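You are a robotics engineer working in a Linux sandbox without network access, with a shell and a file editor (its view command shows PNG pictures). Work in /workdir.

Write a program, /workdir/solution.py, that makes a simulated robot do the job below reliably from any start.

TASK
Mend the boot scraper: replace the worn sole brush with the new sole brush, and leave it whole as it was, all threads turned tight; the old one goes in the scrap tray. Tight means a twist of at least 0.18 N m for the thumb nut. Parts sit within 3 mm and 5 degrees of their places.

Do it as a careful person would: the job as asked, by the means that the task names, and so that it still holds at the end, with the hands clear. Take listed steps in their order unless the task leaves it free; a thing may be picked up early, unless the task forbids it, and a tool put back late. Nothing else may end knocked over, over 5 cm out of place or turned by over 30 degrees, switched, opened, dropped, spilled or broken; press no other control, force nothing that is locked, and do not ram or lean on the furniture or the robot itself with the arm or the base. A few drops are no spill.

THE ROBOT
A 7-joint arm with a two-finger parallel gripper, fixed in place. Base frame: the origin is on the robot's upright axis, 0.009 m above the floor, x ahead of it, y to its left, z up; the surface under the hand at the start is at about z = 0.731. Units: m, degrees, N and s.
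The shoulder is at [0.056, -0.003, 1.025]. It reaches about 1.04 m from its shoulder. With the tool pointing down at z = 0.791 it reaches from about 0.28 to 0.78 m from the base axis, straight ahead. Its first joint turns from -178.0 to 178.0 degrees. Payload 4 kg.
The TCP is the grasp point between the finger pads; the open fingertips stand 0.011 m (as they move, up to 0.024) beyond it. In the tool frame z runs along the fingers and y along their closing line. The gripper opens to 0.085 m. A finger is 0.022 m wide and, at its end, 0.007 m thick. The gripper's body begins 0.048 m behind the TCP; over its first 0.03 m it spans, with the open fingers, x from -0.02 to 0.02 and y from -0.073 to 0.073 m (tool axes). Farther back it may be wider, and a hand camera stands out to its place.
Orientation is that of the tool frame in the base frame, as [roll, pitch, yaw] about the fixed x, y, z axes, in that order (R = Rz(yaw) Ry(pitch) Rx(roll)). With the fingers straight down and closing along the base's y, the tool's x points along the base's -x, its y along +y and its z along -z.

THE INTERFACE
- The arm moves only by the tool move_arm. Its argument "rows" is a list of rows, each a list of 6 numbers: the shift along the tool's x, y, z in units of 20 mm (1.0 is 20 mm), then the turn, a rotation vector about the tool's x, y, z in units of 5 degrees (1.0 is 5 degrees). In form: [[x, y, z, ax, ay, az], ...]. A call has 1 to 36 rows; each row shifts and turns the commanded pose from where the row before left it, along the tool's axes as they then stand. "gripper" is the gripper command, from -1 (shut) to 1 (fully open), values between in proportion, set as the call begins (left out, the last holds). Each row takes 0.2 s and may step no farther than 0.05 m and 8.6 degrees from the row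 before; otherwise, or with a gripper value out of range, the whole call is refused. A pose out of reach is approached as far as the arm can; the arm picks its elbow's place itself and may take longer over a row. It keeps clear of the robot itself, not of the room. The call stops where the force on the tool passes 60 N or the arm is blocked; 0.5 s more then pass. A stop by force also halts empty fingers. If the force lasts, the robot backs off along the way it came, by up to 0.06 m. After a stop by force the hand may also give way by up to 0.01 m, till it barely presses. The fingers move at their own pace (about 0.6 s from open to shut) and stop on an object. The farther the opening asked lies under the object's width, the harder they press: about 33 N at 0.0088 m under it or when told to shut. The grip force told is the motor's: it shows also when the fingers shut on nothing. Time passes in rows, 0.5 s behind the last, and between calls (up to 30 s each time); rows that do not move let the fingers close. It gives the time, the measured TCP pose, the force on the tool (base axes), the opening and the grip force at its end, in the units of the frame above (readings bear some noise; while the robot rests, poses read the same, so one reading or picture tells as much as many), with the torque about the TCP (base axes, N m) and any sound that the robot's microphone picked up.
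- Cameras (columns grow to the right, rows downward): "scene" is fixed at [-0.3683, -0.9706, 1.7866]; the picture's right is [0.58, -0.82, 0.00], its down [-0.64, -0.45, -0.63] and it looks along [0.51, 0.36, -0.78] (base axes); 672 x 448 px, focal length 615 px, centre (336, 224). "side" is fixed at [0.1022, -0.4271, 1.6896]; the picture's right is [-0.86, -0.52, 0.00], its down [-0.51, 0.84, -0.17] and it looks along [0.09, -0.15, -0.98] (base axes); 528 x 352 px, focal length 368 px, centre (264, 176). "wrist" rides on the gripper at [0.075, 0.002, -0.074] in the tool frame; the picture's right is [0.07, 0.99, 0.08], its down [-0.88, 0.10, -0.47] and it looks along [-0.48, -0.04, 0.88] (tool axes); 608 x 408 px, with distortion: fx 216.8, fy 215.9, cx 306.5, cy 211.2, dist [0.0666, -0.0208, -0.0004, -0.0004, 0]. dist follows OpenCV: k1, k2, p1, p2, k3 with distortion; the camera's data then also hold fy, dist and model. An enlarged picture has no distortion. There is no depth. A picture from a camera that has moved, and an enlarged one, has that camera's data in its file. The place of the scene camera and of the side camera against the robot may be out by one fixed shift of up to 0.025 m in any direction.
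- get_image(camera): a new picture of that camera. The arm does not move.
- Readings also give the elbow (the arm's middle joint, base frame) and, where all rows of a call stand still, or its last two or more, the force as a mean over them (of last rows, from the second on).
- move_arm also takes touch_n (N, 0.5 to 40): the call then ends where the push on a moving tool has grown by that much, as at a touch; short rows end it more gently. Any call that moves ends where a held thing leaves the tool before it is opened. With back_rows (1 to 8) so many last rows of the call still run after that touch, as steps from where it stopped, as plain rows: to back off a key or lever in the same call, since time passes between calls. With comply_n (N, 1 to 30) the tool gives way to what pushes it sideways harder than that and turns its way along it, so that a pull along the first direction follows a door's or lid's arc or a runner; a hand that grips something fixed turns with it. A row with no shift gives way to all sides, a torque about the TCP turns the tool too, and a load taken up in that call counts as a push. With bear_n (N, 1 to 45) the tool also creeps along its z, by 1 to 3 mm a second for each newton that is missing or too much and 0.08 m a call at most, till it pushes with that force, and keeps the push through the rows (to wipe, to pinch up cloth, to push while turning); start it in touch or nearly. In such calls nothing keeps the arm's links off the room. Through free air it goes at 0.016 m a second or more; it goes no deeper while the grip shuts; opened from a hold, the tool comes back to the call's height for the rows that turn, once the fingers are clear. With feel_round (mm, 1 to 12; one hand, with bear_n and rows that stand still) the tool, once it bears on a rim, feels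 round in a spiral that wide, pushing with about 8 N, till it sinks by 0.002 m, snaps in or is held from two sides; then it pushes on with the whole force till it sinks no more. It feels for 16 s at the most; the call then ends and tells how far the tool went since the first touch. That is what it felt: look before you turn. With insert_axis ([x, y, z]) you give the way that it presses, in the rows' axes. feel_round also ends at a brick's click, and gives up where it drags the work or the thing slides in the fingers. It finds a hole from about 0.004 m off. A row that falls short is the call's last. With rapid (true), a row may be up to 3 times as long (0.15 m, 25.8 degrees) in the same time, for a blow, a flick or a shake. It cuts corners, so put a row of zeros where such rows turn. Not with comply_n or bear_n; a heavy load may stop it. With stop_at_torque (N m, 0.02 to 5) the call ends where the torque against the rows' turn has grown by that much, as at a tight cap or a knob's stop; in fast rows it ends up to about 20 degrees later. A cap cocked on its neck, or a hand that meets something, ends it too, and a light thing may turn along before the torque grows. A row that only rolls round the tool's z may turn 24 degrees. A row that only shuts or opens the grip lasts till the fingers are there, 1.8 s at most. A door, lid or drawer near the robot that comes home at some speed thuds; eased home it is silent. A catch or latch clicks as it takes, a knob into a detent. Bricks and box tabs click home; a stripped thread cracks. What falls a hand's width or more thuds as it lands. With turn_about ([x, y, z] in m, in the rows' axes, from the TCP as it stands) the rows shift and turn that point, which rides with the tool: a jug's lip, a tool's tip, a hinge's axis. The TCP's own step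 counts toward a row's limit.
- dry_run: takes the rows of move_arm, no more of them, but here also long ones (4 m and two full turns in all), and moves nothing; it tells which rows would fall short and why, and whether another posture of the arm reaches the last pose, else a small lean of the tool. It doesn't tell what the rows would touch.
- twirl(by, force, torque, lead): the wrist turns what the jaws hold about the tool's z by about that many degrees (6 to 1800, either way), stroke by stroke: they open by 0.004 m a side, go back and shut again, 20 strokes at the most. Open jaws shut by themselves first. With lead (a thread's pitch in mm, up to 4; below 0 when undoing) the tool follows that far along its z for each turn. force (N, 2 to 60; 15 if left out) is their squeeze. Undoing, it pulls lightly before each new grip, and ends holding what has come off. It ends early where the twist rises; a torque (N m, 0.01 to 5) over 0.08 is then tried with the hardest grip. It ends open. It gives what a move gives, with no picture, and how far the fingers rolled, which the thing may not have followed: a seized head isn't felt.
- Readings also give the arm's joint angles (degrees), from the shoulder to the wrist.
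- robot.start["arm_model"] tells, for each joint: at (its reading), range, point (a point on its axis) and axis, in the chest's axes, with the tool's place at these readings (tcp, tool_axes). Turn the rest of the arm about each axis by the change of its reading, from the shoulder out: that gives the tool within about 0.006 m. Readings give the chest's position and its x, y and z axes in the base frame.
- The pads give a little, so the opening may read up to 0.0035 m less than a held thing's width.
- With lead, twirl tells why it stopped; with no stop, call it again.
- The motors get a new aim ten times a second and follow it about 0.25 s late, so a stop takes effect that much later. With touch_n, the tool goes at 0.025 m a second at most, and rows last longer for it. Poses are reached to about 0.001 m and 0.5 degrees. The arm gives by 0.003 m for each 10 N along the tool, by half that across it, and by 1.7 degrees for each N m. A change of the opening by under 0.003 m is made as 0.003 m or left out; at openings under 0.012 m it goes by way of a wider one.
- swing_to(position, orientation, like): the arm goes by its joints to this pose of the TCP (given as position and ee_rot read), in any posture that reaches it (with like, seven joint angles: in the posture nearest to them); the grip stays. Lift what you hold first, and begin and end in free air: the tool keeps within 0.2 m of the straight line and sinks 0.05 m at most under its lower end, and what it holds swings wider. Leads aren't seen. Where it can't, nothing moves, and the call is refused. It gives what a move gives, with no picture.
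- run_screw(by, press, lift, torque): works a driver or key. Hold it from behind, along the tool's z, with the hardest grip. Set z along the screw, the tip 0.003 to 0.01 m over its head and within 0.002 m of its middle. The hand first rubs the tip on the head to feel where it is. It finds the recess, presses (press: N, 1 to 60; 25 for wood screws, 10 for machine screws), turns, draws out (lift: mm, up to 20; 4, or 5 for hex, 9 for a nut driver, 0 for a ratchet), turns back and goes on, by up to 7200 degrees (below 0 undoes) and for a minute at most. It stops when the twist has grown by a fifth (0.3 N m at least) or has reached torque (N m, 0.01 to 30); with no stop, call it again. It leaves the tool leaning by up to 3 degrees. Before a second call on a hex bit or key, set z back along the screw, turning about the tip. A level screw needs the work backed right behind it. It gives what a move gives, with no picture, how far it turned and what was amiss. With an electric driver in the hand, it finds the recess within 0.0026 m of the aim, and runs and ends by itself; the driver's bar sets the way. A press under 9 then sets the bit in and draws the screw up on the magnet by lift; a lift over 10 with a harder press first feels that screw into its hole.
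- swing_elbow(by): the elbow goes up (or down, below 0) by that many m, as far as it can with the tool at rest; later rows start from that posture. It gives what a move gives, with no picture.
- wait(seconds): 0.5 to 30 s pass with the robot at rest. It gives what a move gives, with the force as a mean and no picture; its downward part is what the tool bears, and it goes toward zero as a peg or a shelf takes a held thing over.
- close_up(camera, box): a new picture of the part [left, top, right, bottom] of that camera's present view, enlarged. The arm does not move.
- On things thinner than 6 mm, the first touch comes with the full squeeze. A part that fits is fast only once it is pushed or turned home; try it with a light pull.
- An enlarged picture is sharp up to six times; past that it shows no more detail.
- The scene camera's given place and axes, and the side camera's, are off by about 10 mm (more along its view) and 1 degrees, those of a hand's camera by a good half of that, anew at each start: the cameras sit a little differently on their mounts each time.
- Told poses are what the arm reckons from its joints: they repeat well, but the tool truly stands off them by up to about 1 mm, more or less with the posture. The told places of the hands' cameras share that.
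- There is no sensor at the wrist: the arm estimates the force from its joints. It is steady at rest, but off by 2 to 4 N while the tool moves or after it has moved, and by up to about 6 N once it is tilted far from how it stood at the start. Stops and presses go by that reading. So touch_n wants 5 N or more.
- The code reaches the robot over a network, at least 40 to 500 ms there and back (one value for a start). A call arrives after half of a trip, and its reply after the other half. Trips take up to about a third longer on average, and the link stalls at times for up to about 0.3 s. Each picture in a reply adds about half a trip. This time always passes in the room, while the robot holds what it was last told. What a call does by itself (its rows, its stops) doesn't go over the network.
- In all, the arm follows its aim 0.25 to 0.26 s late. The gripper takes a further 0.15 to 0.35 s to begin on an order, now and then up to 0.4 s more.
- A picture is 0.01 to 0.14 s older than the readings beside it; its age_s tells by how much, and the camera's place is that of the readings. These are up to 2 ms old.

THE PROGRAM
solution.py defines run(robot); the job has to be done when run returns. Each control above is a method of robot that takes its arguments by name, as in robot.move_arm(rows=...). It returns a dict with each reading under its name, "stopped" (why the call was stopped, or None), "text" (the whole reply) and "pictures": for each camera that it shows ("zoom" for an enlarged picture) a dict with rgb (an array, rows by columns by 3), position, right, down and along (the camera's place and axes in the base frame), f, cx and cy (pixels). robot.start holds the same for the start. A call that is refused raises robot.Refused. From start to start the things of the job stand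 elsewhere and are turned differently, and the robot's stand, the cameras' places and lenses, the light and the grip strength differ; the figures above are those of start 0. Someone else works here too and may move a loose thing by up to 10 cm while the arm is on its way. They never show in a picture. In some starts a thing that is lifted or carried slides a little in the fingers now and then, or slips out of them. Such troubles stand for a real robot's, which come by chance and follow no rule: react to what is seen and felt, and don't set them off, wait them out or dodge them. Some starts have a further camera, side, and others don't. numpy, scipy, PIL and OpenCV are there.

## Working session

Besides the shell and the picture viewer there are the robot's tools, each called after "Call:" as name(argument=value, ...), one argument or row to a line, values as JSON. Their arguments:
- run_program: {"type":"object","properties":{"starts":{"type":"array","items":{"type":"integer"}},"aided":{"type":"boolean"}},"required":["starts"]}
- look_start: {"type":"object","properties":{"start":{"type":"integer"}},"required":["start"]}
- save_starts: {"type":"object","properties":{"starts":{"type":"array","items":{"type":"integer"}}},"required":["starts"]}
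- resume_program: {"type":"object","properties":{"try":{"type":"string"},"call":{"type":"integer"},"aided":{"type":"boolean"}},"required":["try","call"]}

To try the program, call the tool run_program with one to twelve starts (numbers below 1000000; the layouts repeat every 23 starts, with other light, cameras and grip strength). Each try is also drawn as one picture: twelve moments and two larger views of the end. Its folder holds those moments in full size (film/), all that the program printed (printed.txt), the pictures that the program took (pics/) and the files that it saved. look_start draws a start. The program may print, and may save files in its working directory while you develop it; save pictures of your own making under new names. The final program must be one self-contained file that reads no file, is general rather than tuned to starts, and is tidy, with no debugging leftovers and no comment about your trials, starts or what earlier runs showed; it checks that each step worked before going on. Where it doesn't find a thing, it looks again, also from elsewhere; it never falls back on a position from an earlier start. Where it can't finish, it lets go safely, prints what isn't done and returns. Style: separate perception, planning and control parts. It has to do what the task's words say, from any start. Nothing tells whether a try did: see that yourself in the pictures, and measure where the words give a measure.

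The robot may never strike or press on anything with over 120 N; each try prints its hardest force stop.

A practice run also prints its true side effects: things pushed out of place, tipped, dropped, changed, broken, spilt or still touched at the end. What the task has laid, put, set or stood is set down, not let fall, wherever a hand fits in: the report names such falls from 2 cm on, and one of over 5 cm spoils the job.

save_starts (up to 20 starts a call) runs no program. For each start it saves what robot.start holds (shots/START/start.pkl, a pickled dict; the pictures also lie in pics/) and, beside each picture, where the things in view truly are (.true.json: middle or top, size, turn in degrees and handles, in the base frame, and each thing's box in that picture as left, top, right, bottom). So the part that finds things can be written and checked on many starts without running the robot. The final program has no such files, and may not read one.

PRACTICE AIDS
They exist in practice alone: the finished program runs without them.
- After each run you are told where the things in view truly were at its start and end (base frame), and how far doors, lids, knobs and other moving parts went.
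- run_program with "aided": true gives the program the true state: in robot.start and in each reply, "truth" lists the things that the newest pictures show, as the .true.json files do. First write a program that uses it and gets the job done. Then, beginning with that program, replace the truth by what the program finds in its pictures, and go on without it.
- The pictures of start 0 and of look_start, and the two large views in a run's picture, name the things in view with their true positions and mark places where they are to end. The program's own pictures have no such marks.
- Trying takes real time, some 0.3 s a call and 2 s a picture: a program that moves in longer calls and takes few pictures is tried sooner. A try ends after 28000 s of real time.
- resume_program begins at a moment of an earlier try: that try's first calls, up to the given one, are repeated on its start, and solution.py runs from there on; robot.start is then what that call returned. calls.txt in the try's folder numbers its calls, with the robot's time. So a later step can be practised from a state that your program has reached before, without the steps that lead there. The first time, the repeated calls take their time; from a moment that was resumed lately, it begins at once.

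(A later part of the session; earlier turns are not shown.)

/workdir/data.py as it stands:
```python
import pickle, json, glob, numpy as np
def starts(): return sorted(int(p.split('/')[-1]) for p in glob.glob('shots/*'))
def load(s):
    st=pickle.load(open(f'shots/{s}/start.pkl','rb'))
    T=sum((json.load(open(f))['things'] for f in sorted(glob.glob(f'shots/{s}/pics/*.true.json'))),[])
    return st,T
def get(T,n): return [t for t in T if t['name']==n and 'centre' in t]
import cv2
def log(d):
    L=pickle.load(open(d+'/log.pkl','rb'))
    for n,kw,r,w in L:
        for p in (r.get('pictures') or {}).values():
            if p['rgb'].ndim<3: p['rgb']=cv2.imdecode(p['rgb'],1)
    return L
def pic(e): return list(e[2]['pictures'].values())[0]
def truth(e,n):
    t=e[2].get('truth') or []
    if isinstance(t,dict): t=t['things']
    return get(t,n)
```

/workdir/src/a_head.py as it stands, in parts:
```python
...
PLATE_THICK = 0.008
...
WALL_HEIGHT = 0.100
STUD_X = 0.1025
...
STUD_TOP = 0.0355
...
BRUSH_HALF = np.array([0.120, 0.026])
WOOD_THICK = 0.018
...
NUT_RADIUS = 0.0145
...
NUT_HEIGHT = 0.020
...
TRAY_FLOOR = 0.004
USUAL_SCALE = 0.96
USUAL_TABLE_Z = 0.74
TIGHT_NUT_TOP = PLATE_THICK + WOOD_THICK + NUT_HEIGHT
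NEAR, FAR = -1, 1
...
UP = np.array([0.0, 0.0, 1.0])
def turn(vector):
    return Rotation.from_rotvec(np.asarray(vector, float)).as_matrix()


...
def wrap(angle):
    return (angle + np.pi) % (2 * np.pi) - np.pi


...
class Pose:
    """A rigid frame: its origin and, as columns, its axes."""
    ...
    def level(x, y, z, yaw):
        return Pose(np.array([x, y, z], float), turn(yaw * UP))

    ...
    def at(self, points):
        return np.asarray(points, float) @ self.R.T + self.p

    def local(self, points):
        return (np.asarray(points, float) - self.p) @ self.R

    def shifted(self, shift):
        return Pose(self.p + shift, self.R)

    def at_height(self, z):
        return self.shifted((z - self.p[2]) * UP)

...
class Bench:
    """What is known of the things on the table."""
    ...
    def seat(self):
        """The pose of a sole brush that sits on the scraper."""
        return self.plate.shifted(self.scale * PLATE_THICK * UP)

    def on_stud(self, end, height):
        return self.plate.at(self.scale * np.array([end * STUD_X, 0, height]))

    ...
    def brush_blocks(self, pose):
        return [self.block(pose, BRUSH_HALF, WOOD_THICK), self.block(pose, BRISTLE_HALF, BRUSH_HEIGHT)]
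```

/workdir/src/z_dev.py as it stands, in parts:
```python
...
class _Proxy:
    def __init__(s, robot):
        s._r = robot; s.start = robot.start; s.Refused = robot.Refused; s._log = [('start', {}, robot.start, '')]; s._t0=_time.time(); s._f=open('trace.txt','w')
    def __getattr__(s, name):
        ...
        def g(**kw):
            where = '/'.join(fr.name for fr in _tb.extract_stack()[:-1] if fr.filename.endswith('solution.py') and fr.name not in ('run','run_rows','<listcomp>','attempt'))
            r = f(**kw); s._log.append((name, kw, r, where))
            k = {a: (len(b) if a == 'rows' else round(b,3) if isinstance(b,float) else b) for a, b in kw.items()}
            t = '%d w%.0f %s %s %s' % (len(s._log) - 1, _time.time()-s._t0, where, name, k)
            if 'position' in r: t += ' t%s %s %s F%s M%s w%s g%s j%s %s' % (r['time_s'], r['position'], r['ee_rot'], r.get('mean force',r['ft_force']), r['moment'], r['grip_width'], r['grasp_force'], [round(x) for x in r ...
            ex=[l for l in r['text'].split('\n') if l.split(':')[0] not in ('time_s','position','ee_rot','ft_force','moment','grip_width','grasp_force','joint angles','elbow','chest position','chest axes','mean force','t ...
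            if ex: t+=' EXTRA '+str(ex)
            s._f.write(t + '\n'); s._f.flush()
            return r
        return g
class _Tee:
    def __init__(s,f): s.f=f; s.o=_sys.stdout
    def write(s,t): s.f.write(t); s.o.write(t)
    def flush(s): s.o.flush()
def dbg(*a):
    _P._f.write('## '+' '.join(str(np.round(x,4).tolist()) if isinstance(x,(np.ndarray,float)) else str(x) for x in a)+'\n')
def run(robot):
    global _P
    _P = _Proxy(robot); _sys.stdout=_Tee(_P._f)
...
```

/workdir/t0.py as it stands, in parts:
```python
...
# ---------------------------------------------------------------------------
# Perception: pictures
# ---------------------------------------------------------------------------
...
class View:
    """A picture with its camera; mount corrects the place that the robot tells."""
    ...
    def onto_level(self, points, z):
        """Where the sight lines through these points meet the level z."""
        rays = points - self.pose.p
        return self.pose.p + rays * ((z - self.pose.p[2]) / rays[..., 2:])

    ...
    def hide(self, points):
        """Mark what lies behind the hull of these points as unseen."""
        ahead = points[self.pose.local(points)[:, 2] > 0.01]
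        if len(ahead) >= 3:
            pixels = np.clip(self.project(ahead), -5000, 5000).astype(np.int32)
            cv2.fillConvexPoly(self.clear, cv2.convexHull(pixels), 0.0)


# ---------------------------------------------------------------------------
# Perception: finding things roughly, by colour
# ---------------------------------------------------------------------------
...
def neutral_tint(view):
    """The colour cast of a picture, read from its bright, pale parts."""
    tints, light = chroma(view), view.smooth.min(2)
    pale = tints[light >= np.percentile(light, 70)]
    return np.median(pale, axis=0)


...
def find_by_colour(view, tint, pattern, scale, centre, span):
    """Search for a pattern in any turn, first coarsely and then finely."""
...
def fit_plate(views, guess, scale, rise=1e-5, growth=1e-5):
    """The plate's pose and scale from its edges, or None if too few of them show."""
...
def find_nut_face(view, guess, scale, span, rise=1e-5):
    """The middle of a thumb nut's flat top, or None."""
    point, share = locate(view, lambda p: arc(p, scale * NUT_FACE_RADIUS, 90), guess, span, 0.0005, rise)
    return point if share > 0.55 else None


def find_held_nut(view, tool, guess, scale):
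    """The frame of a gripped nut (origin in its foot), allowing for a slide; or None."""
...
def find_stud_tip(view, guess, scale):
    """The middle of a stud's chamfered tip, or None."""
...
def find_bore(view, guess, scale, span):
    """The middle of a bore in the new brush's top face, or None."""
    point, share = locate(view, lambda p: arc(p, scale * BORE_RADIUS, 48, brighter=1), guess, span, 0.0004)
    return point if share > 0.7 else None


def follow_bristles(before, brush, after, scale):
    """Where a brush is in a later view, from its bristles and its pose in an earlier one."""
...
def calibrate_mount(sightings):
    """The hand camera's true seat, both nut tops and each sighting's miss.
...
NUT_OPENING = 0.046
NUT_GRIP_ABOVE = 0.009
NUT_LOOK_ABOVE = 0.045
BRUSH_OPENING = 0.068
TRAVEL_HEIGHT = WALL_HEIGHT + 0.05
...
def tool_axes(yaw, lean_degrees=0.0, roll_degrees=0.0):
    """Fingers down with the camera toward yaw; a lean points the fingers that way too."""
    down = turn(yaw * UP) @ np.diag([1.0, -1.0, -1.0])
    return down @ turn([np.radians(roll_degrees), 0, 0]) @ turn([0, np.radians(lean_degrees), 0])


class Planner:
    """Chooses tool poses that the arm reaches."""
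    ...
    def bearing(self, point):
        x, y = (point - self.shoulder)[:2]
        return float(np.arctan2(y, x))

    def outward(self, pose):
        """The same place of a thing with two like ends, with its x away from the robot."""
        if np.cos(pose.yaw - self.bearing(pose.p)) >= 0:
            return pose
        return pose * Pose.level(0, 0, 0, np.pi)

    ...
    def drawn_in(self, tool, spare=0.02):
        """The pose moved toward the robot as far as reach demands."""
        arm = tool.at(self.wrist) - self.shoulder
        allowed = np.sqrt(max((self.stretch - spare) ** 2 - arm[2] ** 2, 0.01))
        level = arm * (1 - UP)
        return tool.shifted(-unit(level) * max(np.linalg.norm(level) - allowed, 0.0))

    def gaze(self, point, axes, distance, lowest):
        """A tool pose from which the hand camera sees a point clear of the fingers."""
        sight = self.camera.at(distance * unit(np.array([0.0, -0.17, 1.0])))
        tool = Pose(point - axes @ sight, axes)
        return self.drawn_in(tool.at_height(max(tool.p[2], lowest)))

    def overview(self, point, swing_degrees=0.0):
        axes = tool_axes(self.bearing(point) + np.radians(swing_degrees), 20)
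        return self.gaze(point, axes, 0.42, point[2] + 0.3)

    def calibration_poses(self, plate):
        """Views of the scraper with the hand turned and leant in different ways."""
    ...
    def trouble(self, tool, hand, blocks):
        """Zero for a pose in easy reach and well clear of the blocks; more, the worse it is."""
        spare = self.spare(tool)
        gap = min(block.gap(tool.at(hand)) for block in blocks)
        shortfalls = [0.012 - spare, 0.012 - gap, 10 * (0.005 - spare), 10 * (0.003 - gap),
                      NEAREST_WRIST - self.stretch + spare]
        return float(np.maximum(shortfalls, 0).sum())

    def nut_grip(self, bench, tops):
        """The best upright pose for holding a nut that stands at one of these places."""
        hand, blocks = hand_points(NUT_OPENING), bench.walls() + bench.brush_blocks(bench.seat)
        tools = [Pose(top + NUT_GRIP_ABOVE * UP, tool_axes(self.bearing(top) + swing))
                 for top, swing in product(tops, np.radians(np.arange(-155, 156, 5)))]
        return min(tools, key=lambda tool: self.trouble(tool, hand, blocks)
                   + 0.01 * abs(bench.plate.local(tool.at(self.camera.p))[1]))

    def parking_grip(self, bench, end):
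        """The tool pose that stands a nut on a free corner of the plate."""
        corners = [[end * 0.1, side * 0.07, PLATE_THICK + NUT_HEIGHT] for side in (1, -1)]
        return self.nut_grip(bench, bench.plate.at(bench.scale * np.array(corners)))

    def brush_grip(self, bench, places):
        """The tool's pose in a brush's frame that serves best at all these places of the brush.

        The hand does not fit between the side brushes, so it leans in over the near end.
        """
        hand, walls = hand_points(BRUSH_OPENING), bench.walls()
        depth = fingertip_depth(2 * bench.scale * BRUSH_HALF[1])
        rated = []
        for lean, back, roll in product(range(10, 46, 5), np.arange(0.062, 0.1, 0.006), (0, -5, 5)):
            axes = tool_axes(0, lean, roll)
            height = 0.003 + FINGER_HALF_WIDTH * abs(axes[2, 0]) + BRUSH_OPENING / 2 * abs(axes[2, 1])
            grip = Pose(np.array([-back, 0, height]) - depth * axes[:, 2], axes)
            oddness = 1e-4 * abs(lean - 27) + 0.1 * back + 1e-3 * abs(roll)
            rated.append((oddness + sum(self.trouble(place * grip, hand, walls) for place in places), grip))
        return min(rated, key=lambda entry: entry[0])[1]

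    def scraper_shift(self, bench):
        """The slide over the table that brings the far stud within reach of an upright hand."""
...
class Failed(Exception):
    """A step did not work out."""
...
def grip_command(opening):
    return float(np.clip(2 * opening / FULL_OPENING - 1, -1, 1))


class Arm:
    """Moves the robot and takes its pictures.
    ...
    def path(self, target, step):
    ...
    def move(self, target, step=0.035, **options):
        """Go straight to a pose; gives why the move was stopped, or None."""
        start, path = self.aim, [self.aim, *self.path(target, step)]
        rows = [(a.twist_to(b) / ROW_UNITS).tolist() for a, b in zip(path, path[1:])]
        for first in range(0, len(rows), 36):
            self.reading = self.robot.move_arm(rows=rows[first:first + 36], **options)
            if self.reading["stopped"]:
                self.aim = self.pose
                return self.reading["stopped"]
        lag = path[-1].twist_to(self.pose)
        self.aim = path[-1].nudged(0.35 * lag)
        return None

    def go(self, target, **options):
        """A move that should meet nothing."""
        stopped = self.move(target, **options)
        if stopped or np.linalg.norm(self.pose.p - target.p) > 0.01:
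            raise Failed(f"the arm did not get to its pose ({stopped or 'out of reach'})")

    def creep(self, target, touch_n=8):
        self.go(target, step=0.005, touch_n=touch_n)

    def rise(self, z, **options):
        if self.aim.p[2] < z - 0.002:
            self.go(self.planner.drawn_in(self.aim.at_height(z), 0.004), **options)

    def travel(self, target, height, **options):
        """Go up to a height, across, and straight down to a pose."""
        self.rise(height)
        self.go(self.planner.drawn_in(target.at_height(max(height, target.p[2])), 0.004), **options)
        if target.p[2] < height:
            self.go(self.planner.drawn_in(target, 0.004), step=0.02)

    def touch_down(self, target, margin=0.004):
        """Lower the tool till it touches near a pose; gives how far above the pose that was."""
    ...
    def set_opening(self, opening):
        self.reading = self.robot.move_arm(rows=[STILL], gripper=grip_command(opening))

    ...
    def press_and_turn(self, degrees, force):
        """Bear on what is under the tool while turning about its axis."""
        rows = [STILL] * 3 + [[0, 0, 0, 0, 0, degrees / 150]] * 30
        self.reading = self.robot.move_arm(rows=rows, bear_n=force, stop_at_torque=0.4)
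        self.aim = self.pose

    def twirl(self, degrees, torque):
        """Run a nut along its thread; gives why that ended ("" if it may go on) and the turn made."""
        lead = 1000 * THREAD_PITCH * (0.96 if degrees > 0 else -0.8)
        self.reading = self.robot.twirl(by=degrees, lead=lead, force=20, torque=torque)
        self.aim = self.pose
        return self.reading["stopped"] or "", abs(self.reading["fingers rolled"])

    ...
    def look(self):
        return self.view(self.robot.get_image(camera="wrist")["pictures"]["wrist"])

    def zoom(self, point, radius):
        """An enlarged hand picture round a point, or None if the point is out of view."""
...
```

```bash
cd /workdir && python3 - <<'E'
import data
for s in range(23):
    st,T=data.load(s)
    m=[n for n in ('boot scraper','scrap tray','new sole brush') if not data.get(T,n)]
    if m: print(s,m,[t for t in T if t['name'] in m])
E
sed -i 's/^    b.plate=P(.boot scraper.);/    if s in (2,): T=T+[t for e in data.log(f"runs\/008_start{s}") for n in ("scrap tray",) for t in data.truth(e,n)]\n&/' t4.py; python3 t4.py
```

```text
2 ['scrap tray'] [{'name': 'scrap tray', 'top': [0.398, -0.459, 0.745], 'size': [0.096, 0.275], 'yaw': -148.0}, {'name': 'scrap tray', 'top': [0.398, -0.459, 0.745], 'size': [0.096, 0.275], 'yaw': -148.0}, {'name': 'scrap tray', 'top': [0.398, -0.459, 0.745], 'size': [0.096, 0.275], 'yaw': -148.0}]
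3 ['scrap tray'] [{'name': 'scrap tray', 'top': [0.422, -0.429, 0.75], 'size': [0.094, 0.269], 'yaw': -112.0}, {'name': 'scrap tray', 'top': [0.422, -0.429, 0.75], 'size': [0.094, 0.269], 'yaw': -112.0}, {'name': 'scrap tray', 'top': [0.422, -0.429, 0.75], 'size': [0.094, 0.269], 'yaw': -112.0}]
4 ['scrap tray'] [{'name': 'scrap tray', 'top': [0.44, -0.478, 0.744], 'size': [0.093, 0.267], 'yaw': -134.0}, {'name': 'scrap tray', 'top': [0.44, -0.478, 0.744], 'size': [0.093, 0.267], 'yaw': -134.0}, {'name': 'scrap tray', 'top': [0.44, -0.478, 0.744], 'size': [0.093, 0.267], 'yaw': -134.0}]
5 ['scrap tray'] [{'name': 'scrap tray', 'top': [0.354, -0.444, 0.745], 'size': [0.098, 0.281], 'yaw': -135.0}, {'name': 'scrap tray', 'top': [0.354, -0.444, 0.745], 'size': [0.098, 0.281], 'yaw': -135.0}, {'name': 'scrap tray', 'top': [0.354, -0.444, 0.745], 'size': [0.098, 0.281], 'yaw': -135.0}]
7 ['scrap tray'] [{'name': 'scrap tray', 'top': [0.388, -0.484, 0.746], 'size': [0.096, 0.276], 'yaw': -138.0}, {'name': 'scrap tray', 'top': [0.388, -0.484, 0.746], 'size': [0.096, 0.276], 'yaw': -138.0}, {'name': 'scrap tray', 'top': [0.388, -0.484, 0.746], 'size': [0.096, 0.276], 'yaw': -138.0}]
8 ['scrap tray'] [{'name': 'scrap tray', 'top': [0.321, -0.461, 0.738], 'size': [0.097, 0.279], 'yaw': -140.0}, {'name': 'scrap tray', 'top': [0.321, -0.461, 0.738], 'size': [0.097, 0.279], 'yaw': -140.0}, {'name': 'scrap tray', 'top': [0.321, -0.461, 0.738], 'size': [0.097, 0.279], 'yaw': -140.0}]
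10 ['scrap tray'] [{'name': 'scrap tray', 'top': [0.562, -0.262, 0.734], 'size': [0.092, 0.263], 'yaw': -116.0}, {'name': 'scrap tray', 'top': [0.562, -0.262, 0.734], 'size': [0.092, 0.263], 'yaw': -116.0}, {'name': 'scrap tray', 'top': [0.562, -0.262, 0.734], 'size': [0.092, 0.263], 'yaw': -116.0}]
14 ['scrap tray'] [{'name': 'scrap tray', 'top': [0.547, -0.22, 0.744], 'size': [0.098, 0.281], 'yaw': -120.0}, {'name': 'scrap tray', 'top': [0.547, -0.22, 0.744], 'size': [0.098, 0.281], 'yaw': -120.0}, {'name': 'scrap tray', 'top': [0.547, -0.22, 0.744], 'size': [0.098, 0.281], 'yaw': -120.0}]
16 ['scrap tray'] [{'name': 'scrap tray', 'top': [0.571, -0.201, 0.746], 'size': [0.095, 0.271], 'yaw': -99.0}, {'name': 'scrap tray', 'top': [0.571, -0.201, 0.746], 'size': [0.095, 0.271], 'yaw': -99.0}, {'name': 'scrap tray', 'top': [0.571, -0.201, 0.746], 'size': [0.095, 0.271], 'yaw': -99.0}]
20 ['scrap tray'] [{'name': 'scrap tray', 'top': [0.46, 0.64, 0.743], 'size': [0.093, 0.267], 'yaw': -89.0}, {'name': 'scrap tray', 'top': [0.46, 0.64, 0.743], 'size': [0.093, 0.267], 'yaw': -89.0}, {'name': 'scrap tray', 'top': [0.46, 0.64, 0.743], 'size': [0.093, 0.267], 'yaw': -89.0}]
22 ['scrap tray'] [{'name': 'scrap tray', 'top': [0.526, -0.134, 0.735], 'size': [0.099, 0.283], 'yaw': -104.0}, {'name': 'scrap tray', 'top': [0.526, -0.134, 0.735], 'size': [0.099, 0.283], 'yaw': -104.0}, {'name': 'scrap tray', 'top': [0.526, -0.134, 0.735], 'size': [0.099, 0.283], 'yaw': -104.0}]
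 0 sh [0. 0.] | park y+0.07 yaw-178 gap 21 sp273 | park y+0.07 yaw  -2 gap 21 sp 92 | lean 20 x -68 roll 0 g 16 s315 g 72 s441 | lean 25 x -62 roll 0 g 15 s332 g 58 s118 0.1
 1 sh [0. 0.] | park y+0.07 yaw-180 gap 20 sp277 | park y-0.07 yaw   0 gap 20 sp 51 | lean 25 x -62 roll 0 g 13 s316 g 35 s429 | lean 25 x -62 roll 0 g 13 s316 g 17 s156 0.1
 2 sh [0. 0.] | park y-0.07 yaw 180 gap 22 sp208 | park y-0.07 yaw   1 gap 21 sp 28 | lean 25 x -62 roll 0 g 15 s333 g 38 s365 | lean 25 x -62 roll 0 g 15 s333 g 42 s200 0.1Traceback (most recent call last):
  File "/workdir/t4.py", line 7, in <module>
    b.plate=P('boot scraper'); b.tray=P('scrap tray'); b.new_brush=P('new sole brush'); b.scale=data.get(T,'boot scraper')[0]['size'][1]/.26
                                      ~^^^^^^^^^^^^^^
  File "/workdir/t4.py", line 5, in P
    t=data.get(T,n)[0]; return pl.outward(Pose.level(*t['centre'][:2],t['foot_top_z'][0],np.radians(t['yaw']+90)))
      ~~~~~~~~~~~~~^^^
IndexError: list index out of range
```

```bash
cd /workdir && sed -i 's/^    if s in (2,): T=.*/    T=T+[dict(t,centre=t["top"],foot_top_z=[t["top"][2]-.004]) for t in T if "top" in t]/' t4.py; python3 t4.py
```

```text
 0 sh [0. 0.] | park y+0.07 yaw-178 gap 21 sp273 | park y+0.07 yaw  -2 gap 21 sp 92 | lean 20 x -68 roll 0 g 16 s315 g 72 s441 | lean 25 x -62 roll 0 g 15 s332 g 58 s118 0.1
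 1 sh [0. 0.] | park y+0.07 yaw-180 gap 20 sp277 | park y-0.07 yaw   0 gap 20 sp 51 | lean 25 x -62 roll 0 g 13 s316 g 35 s429 | lean 25 x -62 roll 0 g 13 s316 g 17 s156 0.1
 2 sh [0. 0.] | park y-0.07 yaw 180 gap 22 sp208 | park y-0.07 yaw   1 gap 21 sp 28 | lean 25 x -62 roll 0 g 15 s333 g 38 s365 | lean 25 x -62 roll 0 g 15 s333 g 42 s200 0.1
 3 sh [0. 0.] | park y+0.07 yaw-180 gap 21 sp207 | park y+0.07 yaw   0 gap 21 sp 51 | lean 25 x -62 roll 0 g 14 s234 g 33 s339 | lean 25 x -62 roll 0 g 14 s234 g 53 s159 0.1
 4 sh [0. 0.] | park y+0.07 yaw 179 gap 20 sp212 | park y+0.07 yaw  -3 gap 20 sp 43 | lean 25 x -62 roll 0 g 14 s259 g 23 s323 | lean 20 x -62 roll 0 g 13 s239 g  8 s 76 0.1
 5 sh [0. 0.] | park y+0.07 yaw-177 gap 22 sp264 | park y-0.07 yaw   4 gap 22 sp 28 | lean 25 x -62 roll 0 g 14 s323 g 16 s397 | lean 25 x -62 roll 0 g 14 s323 g 38 s229 0.1
 6 sh [0. 0.] | park y+0.07 yaw-147 gap 12 sp274 | park y-0.07 yaw  32 gap 12 sp 39 | lean 25 x -62 roll 0 g 14 s341 g 47 s431 | lean 25 x -62 roll 0 g 14 s341 g 54 s133 0.1
 7 sh [-65. -11.] gaps 0.007 0.020 | park y+0.07 yaw-148 gap 11 sp227 | park y+0.07 yaw  -2 gap 21 sp 33 | lean 25 x -62 roll 0 g 15 s323 g 21 s348 | lean 25 x -62 roll 0 g 15 s323 g 80 s123 0.2
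 8 sh [0. 0.] | park y-0.07 yaw-179 gap 22 sp132 | park y+0.07 yaw  -2 gap 22 sp103 | lean 25 x -62 roll 0 g 15 s242 g 60 s401 | lean 25 x -62 roll 0 g 15 s242 g 37 s 51 0.1
 9 sh [0. 0.] | park y-0.07 yaw-178 gap 21 sp194 | park y+0.07 yaw   0 gap 22 sp 53 | lean 25 x -62 roll 0 g 15 s321 g 68 s383 | lean 25 x -62 roll 0 g 15 s321 g 37 s136 0.1
10 sh [0. 0.] | park y-0.06 yaw-180 gap 20 sp 32 | park y+0.06 yaw  -1 gap 20 sp 72 | lean 25 x -62 roll 0 g 13 s118 g114 s370 | lean 40 x -98 roll 5 g 42 s144 g147 s  6 0.1
11 sh [0. 0.] | park y+0.07 yaw 179 gap 20 sp270 | park y+0.07 yaw  -1 gap 20 sp112 | lean 30 x -68 roll 0 g 15 s327 g 13 s429 | lean 20 x -62 roll 0 g 13 s290 g 14 s134 0.1
12 sh [-50.   0.] gaps 0.030 0.048 | park y-0.07 yaw 178 gap 22 sp150 | park y+0.07 yaw  -2 gap 22 sp 54 | lean 25 x -62 roll 0 g 15 s274 g 17 s349 | lean 25 x -62 roll 0 g 15 s274 g 79 s105 0.2
13 sh [0. 0.] | park y-0.07 yaw 148 gap  9 sp293 | park y-0.07 yaw   2 gap 20 sp108 | lean 25 x -62 roll 0 g 13 s394 g 34 s271 | lean 25 x -62 roll 0 g 13 s394 g 87 s249 0.1
14 sh [-18.  -0.] gaps 0.026 0.029 | park y-0.07 yaw-176 gap 21 sp200 | park y+0.07 yaw  -4 gap 22 sp 36 | lean 25 x -62 roll 0 g 14 s322 g 64 s400 | lean 25 x -62 roll 0 g 14 s322 g108 s 99 0.2
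15 sh [0. 0.] | park y-0.07 yaw 147 gap 11 sp283 | park y+0.07 yaw  -0 gap 22 sp 80 | lean 25 x -62 roll 0 g 15 s388 g 57 s265 | lean 25 x -62 roll 0 g 15 s388 g 42 s224 0.1
16 sh [0. 0.] | park y+0.07 yaw 179 gap 21 sp195 | park y+0.07 yaw  -2 gap 21 sp 69 | lean 25 x -62 roll 0 g 14 s186 g 81 s379 | lean 25 x -62 roll 0 g 14 s186 g 20 s 60 0.1
17 sh [0. 0.] | park y-0.07 yaw-178 gap 21 sp200 | park y+0.07 yaw  -1 gap 21 sp 46 | lean 25 x -62 roll 0 g 15 s326 g 61 s386 | lean 25 x -62 roll 0 g 15 s326 g 35 s174 0.1
18 sh [-14.  -0.] gaps 0.050 0.060 | park y+0.07 yaw-178 gap 20 sp214 | park y+0.07 yaw   2 gap 19 sp 59 | lean 25 x -62 roll 0 g 13 s248 g 79 s426 | lean 25 x -62 roll 0 g 13 s248 g 97 s 94 0.2
19 sh [0. 0.] | park y+0.07 yaw-180 gap 21 sp218 | park y+0.07 yaw  -1 gap 20 sp 56 | lean 25 x -62 roll 0 g 14 s257 g 29 s343 | lean 40 x -92 roll 0 g 35 s319 g 13 s188 0.1
20 sh [0. 0.] | park y+0.07 yaw-179 gap 20 sp140 | park y-0.07 yaw  -1 gap 20 sp120 | lean 25 x -62 roll 0 g 14 s247 g 28 s 68 | lean 25 x -62 roll 0 g 14 s247 g 60 s299 0.1
21 sh [0. 0.] | park y+0.07 yaw-148 gap 12 sp247 | park y+0.07 yaw -32 gap 12 sp 80 | lean 25 x -62 roll 0 g 14 s272 g 44 s393 | lean 25 x -62 roll 0 g 14 s272 g 38 s115 0.1
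22 sh [0. 0.] | park y+0.07 yaw-147 gap 12 sp281 | park y+0.07 yaw -32 gap 12 sp104 | lean 25 x -62 roll 0 g 14 s318 g 62 s452 | lean 25 x -62 roll 0 g 14 s318 g 67 s126 0.1
```

```bash
cd /workdir && python3 - <<'E'
p='src/c_plan.py'; s=open(p).read()
s=s.replace("np.arange(0.062, 0.1, 0.006), (0, -5, 5))","np.arange(0.062, 0.1, 0.006), range(-12, 13, 3))").replace("1e-3 * abs(roll)","4e-4 * abs(roll)").replace("0.012 - gap","0.009 - gap")
open(p,'w').write(s)
p='src/d_arm.py'; s=open(p).read()
s=s.replace("start, path = self.aim, [self.aim, *self.path(target, step)]","path = [self.aim, *self.path(target, step)]")
open(p,'w').write(s)
p='src/z_dev.py'; s=open(p).read()
s=s.replace("            s._f.write(t + '\\n'); s._f.flush()\n","""            s._f.write(t + '\\n')
            tr = r.get('truth') or []
            if isinstance(tr, dict): tr = tr['things']
            for x in (tr if r.get('pictures') else []):
                if x['name'] in ('thumb nut','boot scraper','worn sole brush','new sole brush','scrap tray') and ('centre' in x) != (x['name']=='scrap tray'):
                    d = '%s %s y%s t%s %s' % (x['name'], x.get('centre', x.get('top')), x['yaw'], x.get('tilt'), x.get('foot_top_z'))
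                    if d not in s._seen[-8:]: s._seen.append(d); s._f.write('   TRUE ' + d + '\\n')
            s._f.flush()
""").replace("s._t0=_time.time();","s._t0=_time.time(); s._seen=[];")
s=s.replace("('run','run_rows','<listcomp>','attempt')","('run','move','go','<listcomp>','attempt','carry_out','view')")
s=s.replace("def dbg(*a):\n","def _fmt(x):\n    return 'P%s r%s' % (np.round(x.p,4).tolist(), np.round(Rotation.from_matrix(x.R).as_euler('xyz',degrees=True),2).tolist()) if isinstance(x,Pose) else x\ndef dbg(*a):\n    a=[_fmt(x) for x in a]\n")
open(p,'w').write(s)
E
cat > src/e_job.py <<'E'

# ---------------------------------------------------------------------------
# The job: looking about
# ---------------------------------------------------------------------------

GOOD_MATCH = 0.5


class Scout:
    """Takes the hand camera to the things and keeps the bench up to date."""

    def __init__(self, arm, planner, bench):
        self.arm, self.planner, self.bench = arm, planner, bench
        self.tint = None

    def fly(self, target, **options):
        self.arm.travel(target, self.bench.table_z + TRAVEL_HEIGHT, **options)

    def plate_from_afar(self):
        """The scraper's rough pose from the fixed camera that shows it best."""
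        found = []
        for camera in sorted(set(self.arm.robot.start["pictures"]) - {"wrist"}):
            view = View(self.arm.robot.get_image(camera=camera)["pictures"][camera])
            middle = view.onto_level(view.pose.at(UP), USUAL_TABLE_Z)
            found.append(find_by_colour(view, neutral_tint(view), plate_pattern, USUAL_SCALE, middle, 0.6))
            if found[-1][1] > GOOD_MATCH:
                break
        return max(found, key=lambda entry: entry[1])[0]

    def search(self, name, pattern, guess):
        """Look for a thing from high above, from one side after another."""
        for swing, aside in ((0, 0.0), (30, 0.2), (-30, -0.2)):
            across = turn(self.planner.bearing(guess) * UP)[:, 1]
            self.fly(self.planner.overview(guess + aside * across, swing))
            view = self.arm.look()
            tint = neutral_tint(view) if self.tint is None else self.tint
            pose, score = find_by_colour(view, tint, pattern, self.bench.scale, guess, 0.45)
            dbg('search', name, pose, score)
            if score > GOOD_MATCH:
                self.tint = tint
                return self.planner.outward(pose)
        raise Failed(f"the {name} was not found")

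    def survey(self):
        """Find all things, and measure the scraper and the seat of the hand camera."""
        arm, bench = self.arm, self.bench
        bench.plate = self.plate_from_afar()
        bench.plate = self.search("boot scraper", plate_pattern, bench.plate.p)
        bench.tray = self.search("scrap tray", tray_pattern, bench.plate.p)
        bench.new_brush = self.search("new brush", new_brush_pattern, bench.plate.p)
        sightings, views = [], []
        for pose in self.planner.calibration_poses(bench.plate):
            self.fly(pose)
            views.append(arm.look())
            for end in (NEAR, FAR):
                guess = bench.on_stud(end, TIGHT_NUT_TOP)
                view = arm.zoom(guess, 0.042)
                top = view and find_nut_face(view, guess, bench.scale, 0.028, 0.02)
                if top is not None:
                    sightings.append((view, end, top))
        if min(sum(end == e for _, end, _ in sightings) for e in (NEAR, FAR)) < 3:
            raise Failed("the thumb nuts were not both seen")
        mount, tops, misses = calibrate_mount(sightings)
        dbg('calib', mount, tops[NEAR], tops[FAR], misses)
        if np.percentile(misses, 85) > 0.0012:
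            raise Failed("the views of the thumb nuts do not agree")
        for view in views:
            view.mount = arm.mount = mount
        (x, y, _), middle = tops[FAR] - tops[NEAR], (tops[FAR] + tops[NEAR]) / 2
        scale = np.hypot(x, y) / (2 * STUD_X)
        table_z = min(top[2] for top in tops.values()) - scale * TIGHT_NUT_TOP
        fitted = fit_plate(views, Pose.level(*middle[:2], table_z, np.arctan2(y, x)), scale, 0.005, 0.02)
        if fitted is None:
            raise Failed("the scraper's edges were not seen")
        bench.plate, bench.scale = fitted
        dbg('plate', bench.plate, bench.scale, 'nuts', middle, scale, table_z, np.degrees(np.arctan2(y, x)))
        bench.nut_tops = {end: bench.plate.local(top) for end, top in tops.items()}
        bench.tray = bench.tray.at_height(bench.table_z)
        bench.new_brush = bench.new_brush.at_height(bench.table_z)

    def look_past(self, brush):
        """A hand picture in which what a brush covers is marked as unseen."""
        view = self.arm.look()
        for block in self.bench.brush_blocks(brush) if brush else []:
            view.hide(block.points)
        return view

    def update_plate(self, view):
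        """Place the scraper anew from a picture; gives how far it has moved."""
        bench = self.bench
        rough, score = find_by_colour(view, self.tint, plate_pattern, bench.scale, bench.plate.p, 0.15)
        if np.cos(rough.yaw - bench.plate.yaw) < 0:
            rough = rough * Pose.level(0, 0, 0, np.pi)
        moved = np.linalg.norm(rough.p - bench.plate.p) > 0.012 or abs(wrap(rough.yaw - bench.plate.yaw)) > 0.08
        fitted = None if moved and score > GOOD_MATCH else fit_plate([view], bench.plate, bench.scale)
        fitted = fitted or fit_plate([view], rough, bench.scale)
        dbg('update_plate', rough, score, fitted and fitted[0])
        if fitted is None:
            raise Failed("the scraper is not where it was")
        shift, bench.plate = np.linalg.norm(fitted[0].p - bench.plate.p), fitted[0]
        return shift

    def check_plate(self):
        """Look at the whole scraper from above it."""
        for _ in range(3):
            plate = self.bench.plate
            axes = tool_axes(self.planner.bearing(plate.p), 20)
            self.fly(self.planner.gaze(plate.p, axes, 0.27, plate.p[2] + TRAVEL_HEIGHT))
            if self.update_plate(self.arm.look()) < 0.02:
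                return
        raise Failed("the scraper does not stay in one place")

    def check_by_colour(self, name, pattern, pose):
        """Look at the tray or the new brush from above it; gives its rough pose."""
        for _ in range(4):
            self.fly(self.planner.gaze(pose.p, tool_axes(pose.yaw, 25), 0.28, pose.p[2] + 0.19))
            found, score = find_by_colour(self.arm.look(), self.tint, pattern, self.bench.scale, pose.p, 0.15)
            dbg('by colour', name, found, score)
            if score > GOOD_MATCH and np.linalg.norm(found.p - pose.p) < 0.03:
                return self.planner.outward(found)
            pose = self.planner.outward(found) if score > GOOD_MATCH else self.search(name, pattern, pose.p)
        raise Failed(f"the {name} was not found")

    def check_tray(self):
        self.bench.tray = self.check_by_colour("scrap tray", tray_pattern, self.bench.tray)

    def bore(self, brush, end, span):
        """Where one of the new brush's bores is, or None."""
        guess = brush.at(self.bench.scale * np.array([end * STUD_X, 0, WOOD_THICK]))
        view = self.arm.zoom(guess, span + 0.012)
        return view and find_bore(view, guess, self.bench.scale, span)

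    def check_new_brush(self):
        bench = self.bench
        bench.new_brush = self.check_by_colour("new brush", new_brush_pattern, bench.new_brush)
        near, far = (self.bore(bench.new_brush, end, 0.02) for end in (NEAR, FAR))
        dbg('bores', near, far)
        if near is None or far is None or abs(np.linalg.norm(far - near) - 2 * bench.scale * STUD_X) > 0.004:
            raise Failed("the new brush's bores were not seen")
        x, y, _ = far - near
        bench.new_brush = Pose.level(*(near + far)[:2] / 2, bench.table_z, np.arctan2(y, x))
        dbg('new brush', bench.new_brush, np.linalg.norm(far - near) / (2 * STUD_X))

    def nut_top(self, guess, span=0.012):
        """The top of a standing nut near a guess, as seen from where the hand is."""
        view = self.arm.zoom(guess, span + 0.018)
        top = view and find_nut_face(view, guess, self.bench.scale, span, 0.002)
        dbg('nut top', guess, top)
        if top is None:
            raise Failed("the thumb nut is not where it should be")
        return top

    def held_nut(self):
        """The frame of the gripped nut within the tool's frame."""
        tool = self.arm.pose
        guess = tool.at([0, 0, NUT_GRIP_ABOVE])
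        nut = self.arm.holding and find_held_nut(self.arm.zoom(guess, 0.026), tool, guess, self.bench.scale)
        if not nut:
            raise Failed("the thumb nut is not square in the fingers")
        dbg('held nut', tool.inverse * nut)
        return tool.inverse * nut

    def stud_tip(self, end):
        guess = self.bench.on_stud(end, STUD_TOP)
        view = self.arm.zoom(guess, 0.014)
        tip = view and find_stud_tip(view, guess, self.bench.scale)
        dbg('stud tip', guess, tip)
        if tip is None:
            raise Failed("the stud was not seen")
        return tip


# ---------------------------------------------------------------------------
# The job: its steps
# ---------------------------------------------------------------------------

TIGHT_TORQUE = 0.3


class Job:
    def __init__(self, robot):
        self.planner = Planner(robot.start)
        self.arm = Arm(robot, self.planner)
        self.bench = Bench()
        self.scout = Scout(self.arm, self.planner, self.bench)
        self.drawn = np.zeros(3)

    def steps(self):
        return [("find the things", self.scout.survey),
                ("bring the scraper within reach", self.draw_scraper_in),
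                ("take off the near thumb nut", partial(self.remove_nut, NEAR)),
                ("take off the far thumb nut", partial(self.remove_nut, FAR)),
                ("lay the worn brush in the scrap tray", self.scrap_worn_brush),
                ("seat the new brush on the studs", self.seat_new_brush),
                ("screw the far thumb nut tight", partial(self.refit_nut, FAR)),
                ("screw the near thumb nut tight", partial(self.refit_nut, NEAR)),
                ("put the scraper back", self.put_scraper_back),
                ("look the scraper over", self.scout.check_plate)]

    # The scraper

    def slide_scraper(self, shift):
        """Slide the scraper over the table, holding it by its sole brush."""
        arm, bench = self.arm, self.bench
        before = bench.plate.p
        grip = self.planner.brush_grip(bench, [bench.seat, bench.seat.shifted(shift)])
        self.reach_round_brush(bench.seat * grip)
        arm.grip(2 * bench.scale * BRUSH_HALF[1])
        arm.creep(arm.aim.shifted(shift), touch_n=25)
        self.release(BRUSH_OPENING)
        self.scout.check_plate()
        self.drawn = self.drawn + bench.plate.p - before

    def draw_scraper_in(self):
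        for _ in range(3):
            self.scout.check_plate()
            shift = self.planner.scraper_shift(self.bench)
            if not shift.any():
                return
            self.slide_scraper(shift)
        raise Failed("the far thumb nut stays out of reach")

    def put_scraper_back(self):
        for _ in range(3):
            if np.linalg.norm(self.drawn) < 0.006:
                return
            self.scout.check_plate()
            self.slide_scraper(-self.drawn)
        raise Failed("the scraper did not slide back")

    def release(self, opening, lift=0.04):
        self.arm.set_opening(opening)
        self.arm.rise(self.arm.aim.p[2] + lift, step=0.01)

    # The thumb nuts

    def reach_round_nut(self, tool):
        """Bring the open fingers round the nut that is about under a pose; gives its top."""
        guess = tool.p - NUT_GRIP_ABOVE * UP
        self.scout.fly(Pose(guess + NUT_LOOK_ABOVE * UP, tool.R), gripper=grip_command(NUT_OPENING))
        top = self.scout.nut_top(guess)
        self.arm.go(Pose(top + 0.03 * UP, tool.R), step=0.01)
        self.arm.creep(Pose(top + NUT_GRIP_ABOVE * UP, tool.R))
        return top

    def grip_nut(self):
        self.arm.grip(2 * self.bench.scale * NUT_RADIUS)

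    def remove_nut(self, end):
        arm, bench = self.arm, self.bench
        self.scout.check_plate()
        top = bench.plate.at(bench.nut_tops[end])
        self.reach_round_nut(Pose(top + NUT_GRIP_ABOVE * UP, tool_axes(bench.plate.yaw)))
        self.grip_nut()
        for _ in range(8):
            stopped, _ = arm.twirl(-720, 1.0)
            if stopped and arm.holding:
                return self.park_nut(end)
        raise Failed("the thumb nut did not come off")

    def park_nut(self, end):
        """Stand the nut in hand on a corner of the plate."""
        arm, bench = self.arm, self.bench
        goal = self.planner.parking_grip(bench, end)
        arm.rise(bench.on_stud(end, STUD_TOP + NUT_HEIGHT)[2] + NUT_GRIP_ABOVE + 0.008, step=0.003, touch_n=8)
        arm.go(Pose(arm.aim.p, goal.R))
        arm.go(goal.at_height(arm.aim.p[2]), step=0.015)
        self.scout.held_nut()
        height = arm.touch_down(goal)
        dbg('parked', height)
        self.release(NUT_OPENING)
        bench.nut_tops[end] = bench.plate.local(self.scout.nut_top(goal.p - NUT_GRIP_ABOVE * UP))

    def refit_nut(self, end):
        arm, bench = self.arm, self.bench
        self.scout.check_plate()
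        self.reach_round_nut(self.planner.nut_grip(bench, [bench.plate.at(bench.nut_tops[end])]))
        self.grip_nut()
        tip = bench.on_stud(end, STUD_TOP)
        axes = tool_axes(self.planner.bearing(tip) + np.radians(150))
        lookout = Pose(tip + (bench.scale * NUT_HEIGHT + NUT_GRIP_ABOVE + 0.025) * UP - 0.012 * axes[:, 0], axes)
        arm.rise(lookout.p[2], step=0.01)
        arm.go(Pose(lookout.p, arm.aim.R), step=0.015)
        arm.go(lookout)
        tip = self.scout.stud_tip(end)
        upright = Pose(tip, axes @ np.diag([1.0, -1.0, -1.0]))
        goal = upright * self.scout.held_nut().inverse
        arm.go(goal.shifted(0.006 * UP), step=0.006)
        goal = upright * self.scout.held_nut().inverse
        height = arm.touch_down(goal)
        dbg('on stud', height)
        self.scout.held_nut()
        arm.press_and_turn(0.1, 5)
        before = arm.pose.p[2]
        arm.press_and_turn(300, 5)
        dbg('sank', before - arm.pose.p[2])
        before = arm.pose
        arm.move(before.shifted(0.004 * UP), step=0.0005, touch_n=9)
        dbg('pulled', arm.pose.p[2] - before.p[2])
        arm.press_and_turn(0.1, 2)
        for _ in range(6):
            stopped, _ = arm.twirl(1800, TIGHT_TORQUE)
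            if stopped:
                break
        arm.twirl(90, TIGHT_TORQUE)
        self.release(NUT_OPENING)
        top = self.scout.nut_top(bench.on_stud(end, TIGHT_NUT_TOP))
        dbg('tight', top - bench.on_stud(end, TIGHT_NUT_TOP))

    # The brushes

    def reach_round_brush(self, tool):
        self.scout.fly(tool.shifted(0.05 * UP), gripper=grip_command(BRUSH_OPENING))
        self.arm.creep(tool)

    def carry(self, brush, grip):
        """Take the held brush over the side brushes to above a place."""
        above = brush.at_height(self.bench.table_z + WALL_HEIGHT + 0.02) * grip
        self.arm.rise(above.p[2], step=0.015)
        self.arm.go(self.planner.drawn_in(above, 0.004), step=0.02)

    def scrap_worn_brush(self):
        arm, bench = self.arm, self.bench
        self.scout.check_tray()
        self.scout.check_plate()
        grip = self.planner.brush_grip(bench, [bench.seat, bench.tray])
        self.reach_round_brush(bench.seat * grip)
        first = arm.look()
        arm.grip(2 * bench.scale * BRUSH_HALF[1])
        arm.creep(arm.aim.shifted(0.035 * UP), touch_n=12)
        dbg('worn', follow_bristles(first, bench.seat, arm.look(), bench.scale), arm.pose * grip.inverse)
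        self.carry(bench.tray, grip)
        view = self.scout.look_past(arm.pose * grip.inverse)
        dbg('worn', follow_bristles(first, bench.seat, view, bench.scale), arm.pose * grip.inverse)
        dbg('tray', bench.tray, *find_by_colour(view, self.scout.tint, tray_pattern, bench.scale, bench.tray.p, 0.15))
        goal = bench.tray.shifted(bench.scale * TRAY_FLOOR * UP) * grip
        arm.go(goal.shifted(0.04 * UP), step=0.015)
        height = arm.touch_down(goal)
        dbg('in tray', height)
        self.release(arm.opening + 0.01)
        self.scout.check_tray()

    def seat_new_brush(self):
        arm, bench = self.arm, self.bench
        self.scout.check_plate()
        self.scout.check_new_brush()
        grip = self.planner.brush_grip(bench, [bench.seat, bench.new_brush])
        self.reach_round_brush(bench.new_brush * grip)
        first = arm.look()
        dbg('bore at grip', self.scout.bore(bench.new_brush, NEAR, 0.005))
        arm.grip(2 * bench.scale * BRUSH_HALF[1])
        dbg('gripped', follow_bristles(first, bench.new_brush, arm.look(), bench.scale))
        self.carry(bench.seat, grip)
        self.scout.update_plate(self.scout.look_past(arm.pose * grip.inverse))
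        for above in (0.015, 0.006, 0.003):
            brush = follow_bristles(first, bench.new_brush, arm.look(), bench.scale)
            dbg('in hand', bench.seat.inverse * brush, brush.inverse * arm.pose * grip.inverse)
            dbg('bore', brush.at(bench.scale * np.array([-STUD_X, 0, WOOD_THICK])), self.scout.bore(brush, NEAR, 0.005))
            grip = brush.inverse * arm.pose
            arm.go((bench.seat * grip).shifted((bench.scale * (STUD_TOP - PLATE_THICK) + above) * UP), step=above)
        height = arm.touch_down(bench.seat * grip)
        brush = follow_bristles(first, bench.new_brush, arm.look(), bench.scale)
        dbg('seated', height, bench.seat.inverse * brush)
        arm.set_opening(BRUSH_OPENING)
        brush = follow_bristles(first, bench.new_brush, arm.look(), bench.scale)
        dbg('released', bench.seat.inverse * brush)
        self.release(BRUSH_OPENING)


def run(robot):
    job = Job(robot)
    steps = job.steps()
    for number, (name, step) in enumerate(steps):
        try:
            step()
        except (Failed, robot.Refused) as trouble:
            print(f"Could not {name}: {trouble}")
            return
    print("The boot scraper is mended.")
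E
cat > build.sh <<'E'
#!/bin/bash
cd /workdir
cat src/a_head.py src/b_see.py src/c_plan.py src/d_arm.py src/e_job.py | grep -v '^ *dbg(' > t0.py
if [ "$1" = final ]; then cp t0.py solution.py; else cat src/a_head.py src/b_see.py src/c_plan.py src/d_arm.py src/e_job.py $1 src/z_dev.py > solution.py; fi
python3 -m pyflakes t0.py 2>/dev/null; python3 -c "import ast;ast.parse(open('solution.py').read())"
E
chmod +x build.sh; ./build.sh; python3 t4.py | awk 'NR==5||NR==11||NR==20'
```

```text
 4 sh [0. 0.] | park y+0.07 yaw-146 gap  9 sp211 | park y+0.07 yaw -33 gap 10 sp 43 | lean 25 x -62 roll 0 g 14 s259 g 23 s323 | lean 25 x -62 roll-3 g 13 s248 g 11 s 85 0.2
10 sh [0. 0.] | park y+0.06 yaw-176 gap 19 sp155 | park y+0.06 yaw  -6 gap 18 sp 72 | lean 25 x -62 roll 0 g 13 s118 g114 s370 | lean 30 x -62 roll 9 g 12 s166 g105 s 15 0.3
19 sh [0. 0.] | park y+0.07 yaw-145 gap  9 sp218 | park y+0.07 yaw -36 gap  9 sp 56 | lean 25 x -62 roll 0 g 14 s257 g 29 s343 | lean 25 x -62 roll-9 g 12 s221 g 10 s 85 0.2
```

Call:
run_program(
  starts=[0,7,10,3],
  aided=true,
)

```text
start 0: the program ran to its end; ended at 582 s after 108 calls; force stops 0; side effects: none; picture: runs/009_start0/film.png
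truly, at the start (base frame, m): boot scraper middle [0.25, -0.543, 0.779], turned -135.0 degrees; new sole brush middle [0.142, -0.757, 0.752], turned 45.0 degrees; thumb nut middle [0.179, -0.474, 0.766], turned -135.0 degrees; thumb nut middle [0.32, -0.612, 0.768], turned -117.0 degrees; worn sole brush middle [0.25, -0.543, 0.76], turned -135.0 degrees; scrap tray top [0.361, -0.362, 0.735], turned -131.0 degrees; scrap tray middle [0.361, -0.362, 0.745], turned -131.0 degrees; long stud middle [0.469, -0.134, 0.754], turned -146.0 degrees; short stud middle [0.506, -0.109, 0.752], turned -146.0 degrees
truly, at the end (base frame, m): boot scraper middle [0.249, -0.543, 0.779], turned -135.0 degrees; new sole brush middle [0.142, -0.757, 0.752], turned 45.0 degrees; thumb nut middle [0.229, -0.427, 0.749], turned -91.0 degrees; thumb nut middle [0.366, -0.564, 0.749], turned 18.0 degrees; worn sole brush middle [0.362, -0.362, 0.756], turned -131.0 degrees; scrap tray top [0.361, -0.362, 0.735], turned -131.0 degrees; scrap tray middle [0.361, -0.362, 0.745], turned -131.0 degrees
Could not lay the worn brush in the scrap tray: the scrap tray was not found
wall 522 s, 109 calls

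start 7: the program ran to its end; ended at 492 s after 121 calls; force stops 0; side effects: none; picture: runs/009_start7/film.png
truly, at the start (base frame, m): boot scraper middle [0.256, -0.642, 0.791], turned -156.0 degrees; new sole brush middle [0.05, -0.705, 0.764], turned -126.0 degrees; thumb nut middle [0.215, -0.552, 0.778], turned 82.0 degrees; thumb nut middle [0.297, -0.733, 0.777], turned -156.0 degrees; worn sole brush middle [0.256, -0.642, 0.771], turned -156.0 degrees; scrap tray top [0.388, -0.484, 0.746], turned -138.0 degrees; long stud middle [0.498, -0.228, 0.765], turned -167.0 degrees; short stud middle [0.542, -0.218, 0.763], turned -167.0 degrees; short stud middle [0.586, -0.208, 0.763], turned -167.0 degrees; stud holder middle [0.586, -0.208, 0.75], turned -167.0 degrees; cricket shoe middle [0.72, -0.297, 0.84], turned -139.0 degrees; long stud middle [0.63, -0.198, 0.765], turned -167.0 degrees
truly, at the end (base frame, m): boot scraper middle [0.226, -0.593, 0.791], turned -155.0 degrees; new sole brush middle [0.05, -0.705, 0.764], turned -126.0 degrees; thumb nut middle [0.123, -0.533, 0.76], turned -147.0 degrees; thumb nut middle [0.328, -0.653, 0.76], turned 160.0 degrees; worn sole brush middle [0.388, -0.484, 0.767], turned -137.0 degrees; scrap tray top [0.388, -0.484, 0.746], turned -138.0 degrees; scrap tray middle [0.388, -0.484, 0.756], turned -138.0 degrees; leaflet middle [0.519, -0.82, 0.869], turned -129.0 degrees
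Could not lay the worn brush in the scrap tray: the scrap tray was not found
wall 437 s, 122 calls

start 10: the program ran to its end; ended at 472 s after 107 calls; force stops 0; side effects: none; picture: runs/009_start10/film.png
truly, at the start (base frame, m): boot scraper middle [0.514, -0.496, 0.776], turned -72.0 degrees; new sole brush middle [0.472, -0.733, 0.75], turned -88.0 degrees; thumb nut middle [0.425, -0.525, 0.765], turned 143.0 degrees; thumb nut middle [0.604, -0.468, 0.765], turned 104.0 degrees; worn sole brush middle [0.514, -0.496, 0.758], turned -72.0 degrees; scrap tray top [0.562, -0.262, 0.734], turned -116.0 degrees
truly, at the end (base frame, m): boot scraper middle [0.514, -0.496, 0.776], turned -72.0 degrees; new sole brush middle [0.472, -0.733, 0.75], turned -88.0 degrees; thumb nut middle [0.406, -0.463, 0.747], turned 151.0 degrees; thumb nut middle [0.582, -0.406, 0.747], turned -92.0 degrees; worn sole brush middle [0.561, -0.262, 0.754], turned -116.0 degrees; scrap tray top [0.562, -0.262, 0.734], turned -116.0 degrees; scrap tray middle [0.562, -0.262, 0.743], turned -116.0 degrees; long stud middle [0.573, -0.03, 0.753], turned -82.0 degrees
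Could not lay the worn brush in the scrap tray: the scrap tray was not found
wall 414 s, 108 calls

start 3: the program ran to its end; ended at 450 s after 72 calls; force stops 0; side effects: scraper nut is still touched; picture: runs/009_start3/film.png
truly, at the start (base frame, m): boot scraper middle [0.289, -0.597, 0.794], turned -120.0 degrees; new sole brush middle [0.145, -0.723, 0.767], turned -138.0 degrees; thumb nut middle [0.205, -0.549, 0.781], turned 43.0 degrees; thumb nut middle [0.372, -0.646, 0.781], turned -19.0 degrees; worn sole brush middle [0.289, -0.597, 0.775], turned -120.0 degrees; scrap tray top [0.422, -0.429, 0.75], turned -112.0 degrees
truly, at the end (base frame, m): boot scraper middle [0.289, -0.597, 0.794], turned -120.0 degrees; new sole brush middle [0.145, -0.723, 0.767], turned -138.0 degrees; thumb nut middle [0.24, -0.492, 0.764], turned 80.0 degrees; thumb nut middle [0.405, -0.587, 0.796], turned 131.0 degrees; worn sole brush middle [0.289, -0.597, 0.775], turned -120.0 degrees; scrap tray top [0.422, -0.429, 0.75], turned -112.0 degrees; scrap tray middle [0.422, -0.429, 0.76], turned -112.0 degrees; leaflet middle [0.541, -0.831, 0.88], turned -116.0 degrees; nozzle middle [0.232, -0.893, 0.781], turned -137.0 degrees; long stud middle [0.397, -0.148, 0.769], turned -125.0 degrees
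Could not take off the far thumb nut: the thumb nut is not square in the fingers
wall 441 s, 73 calls
```

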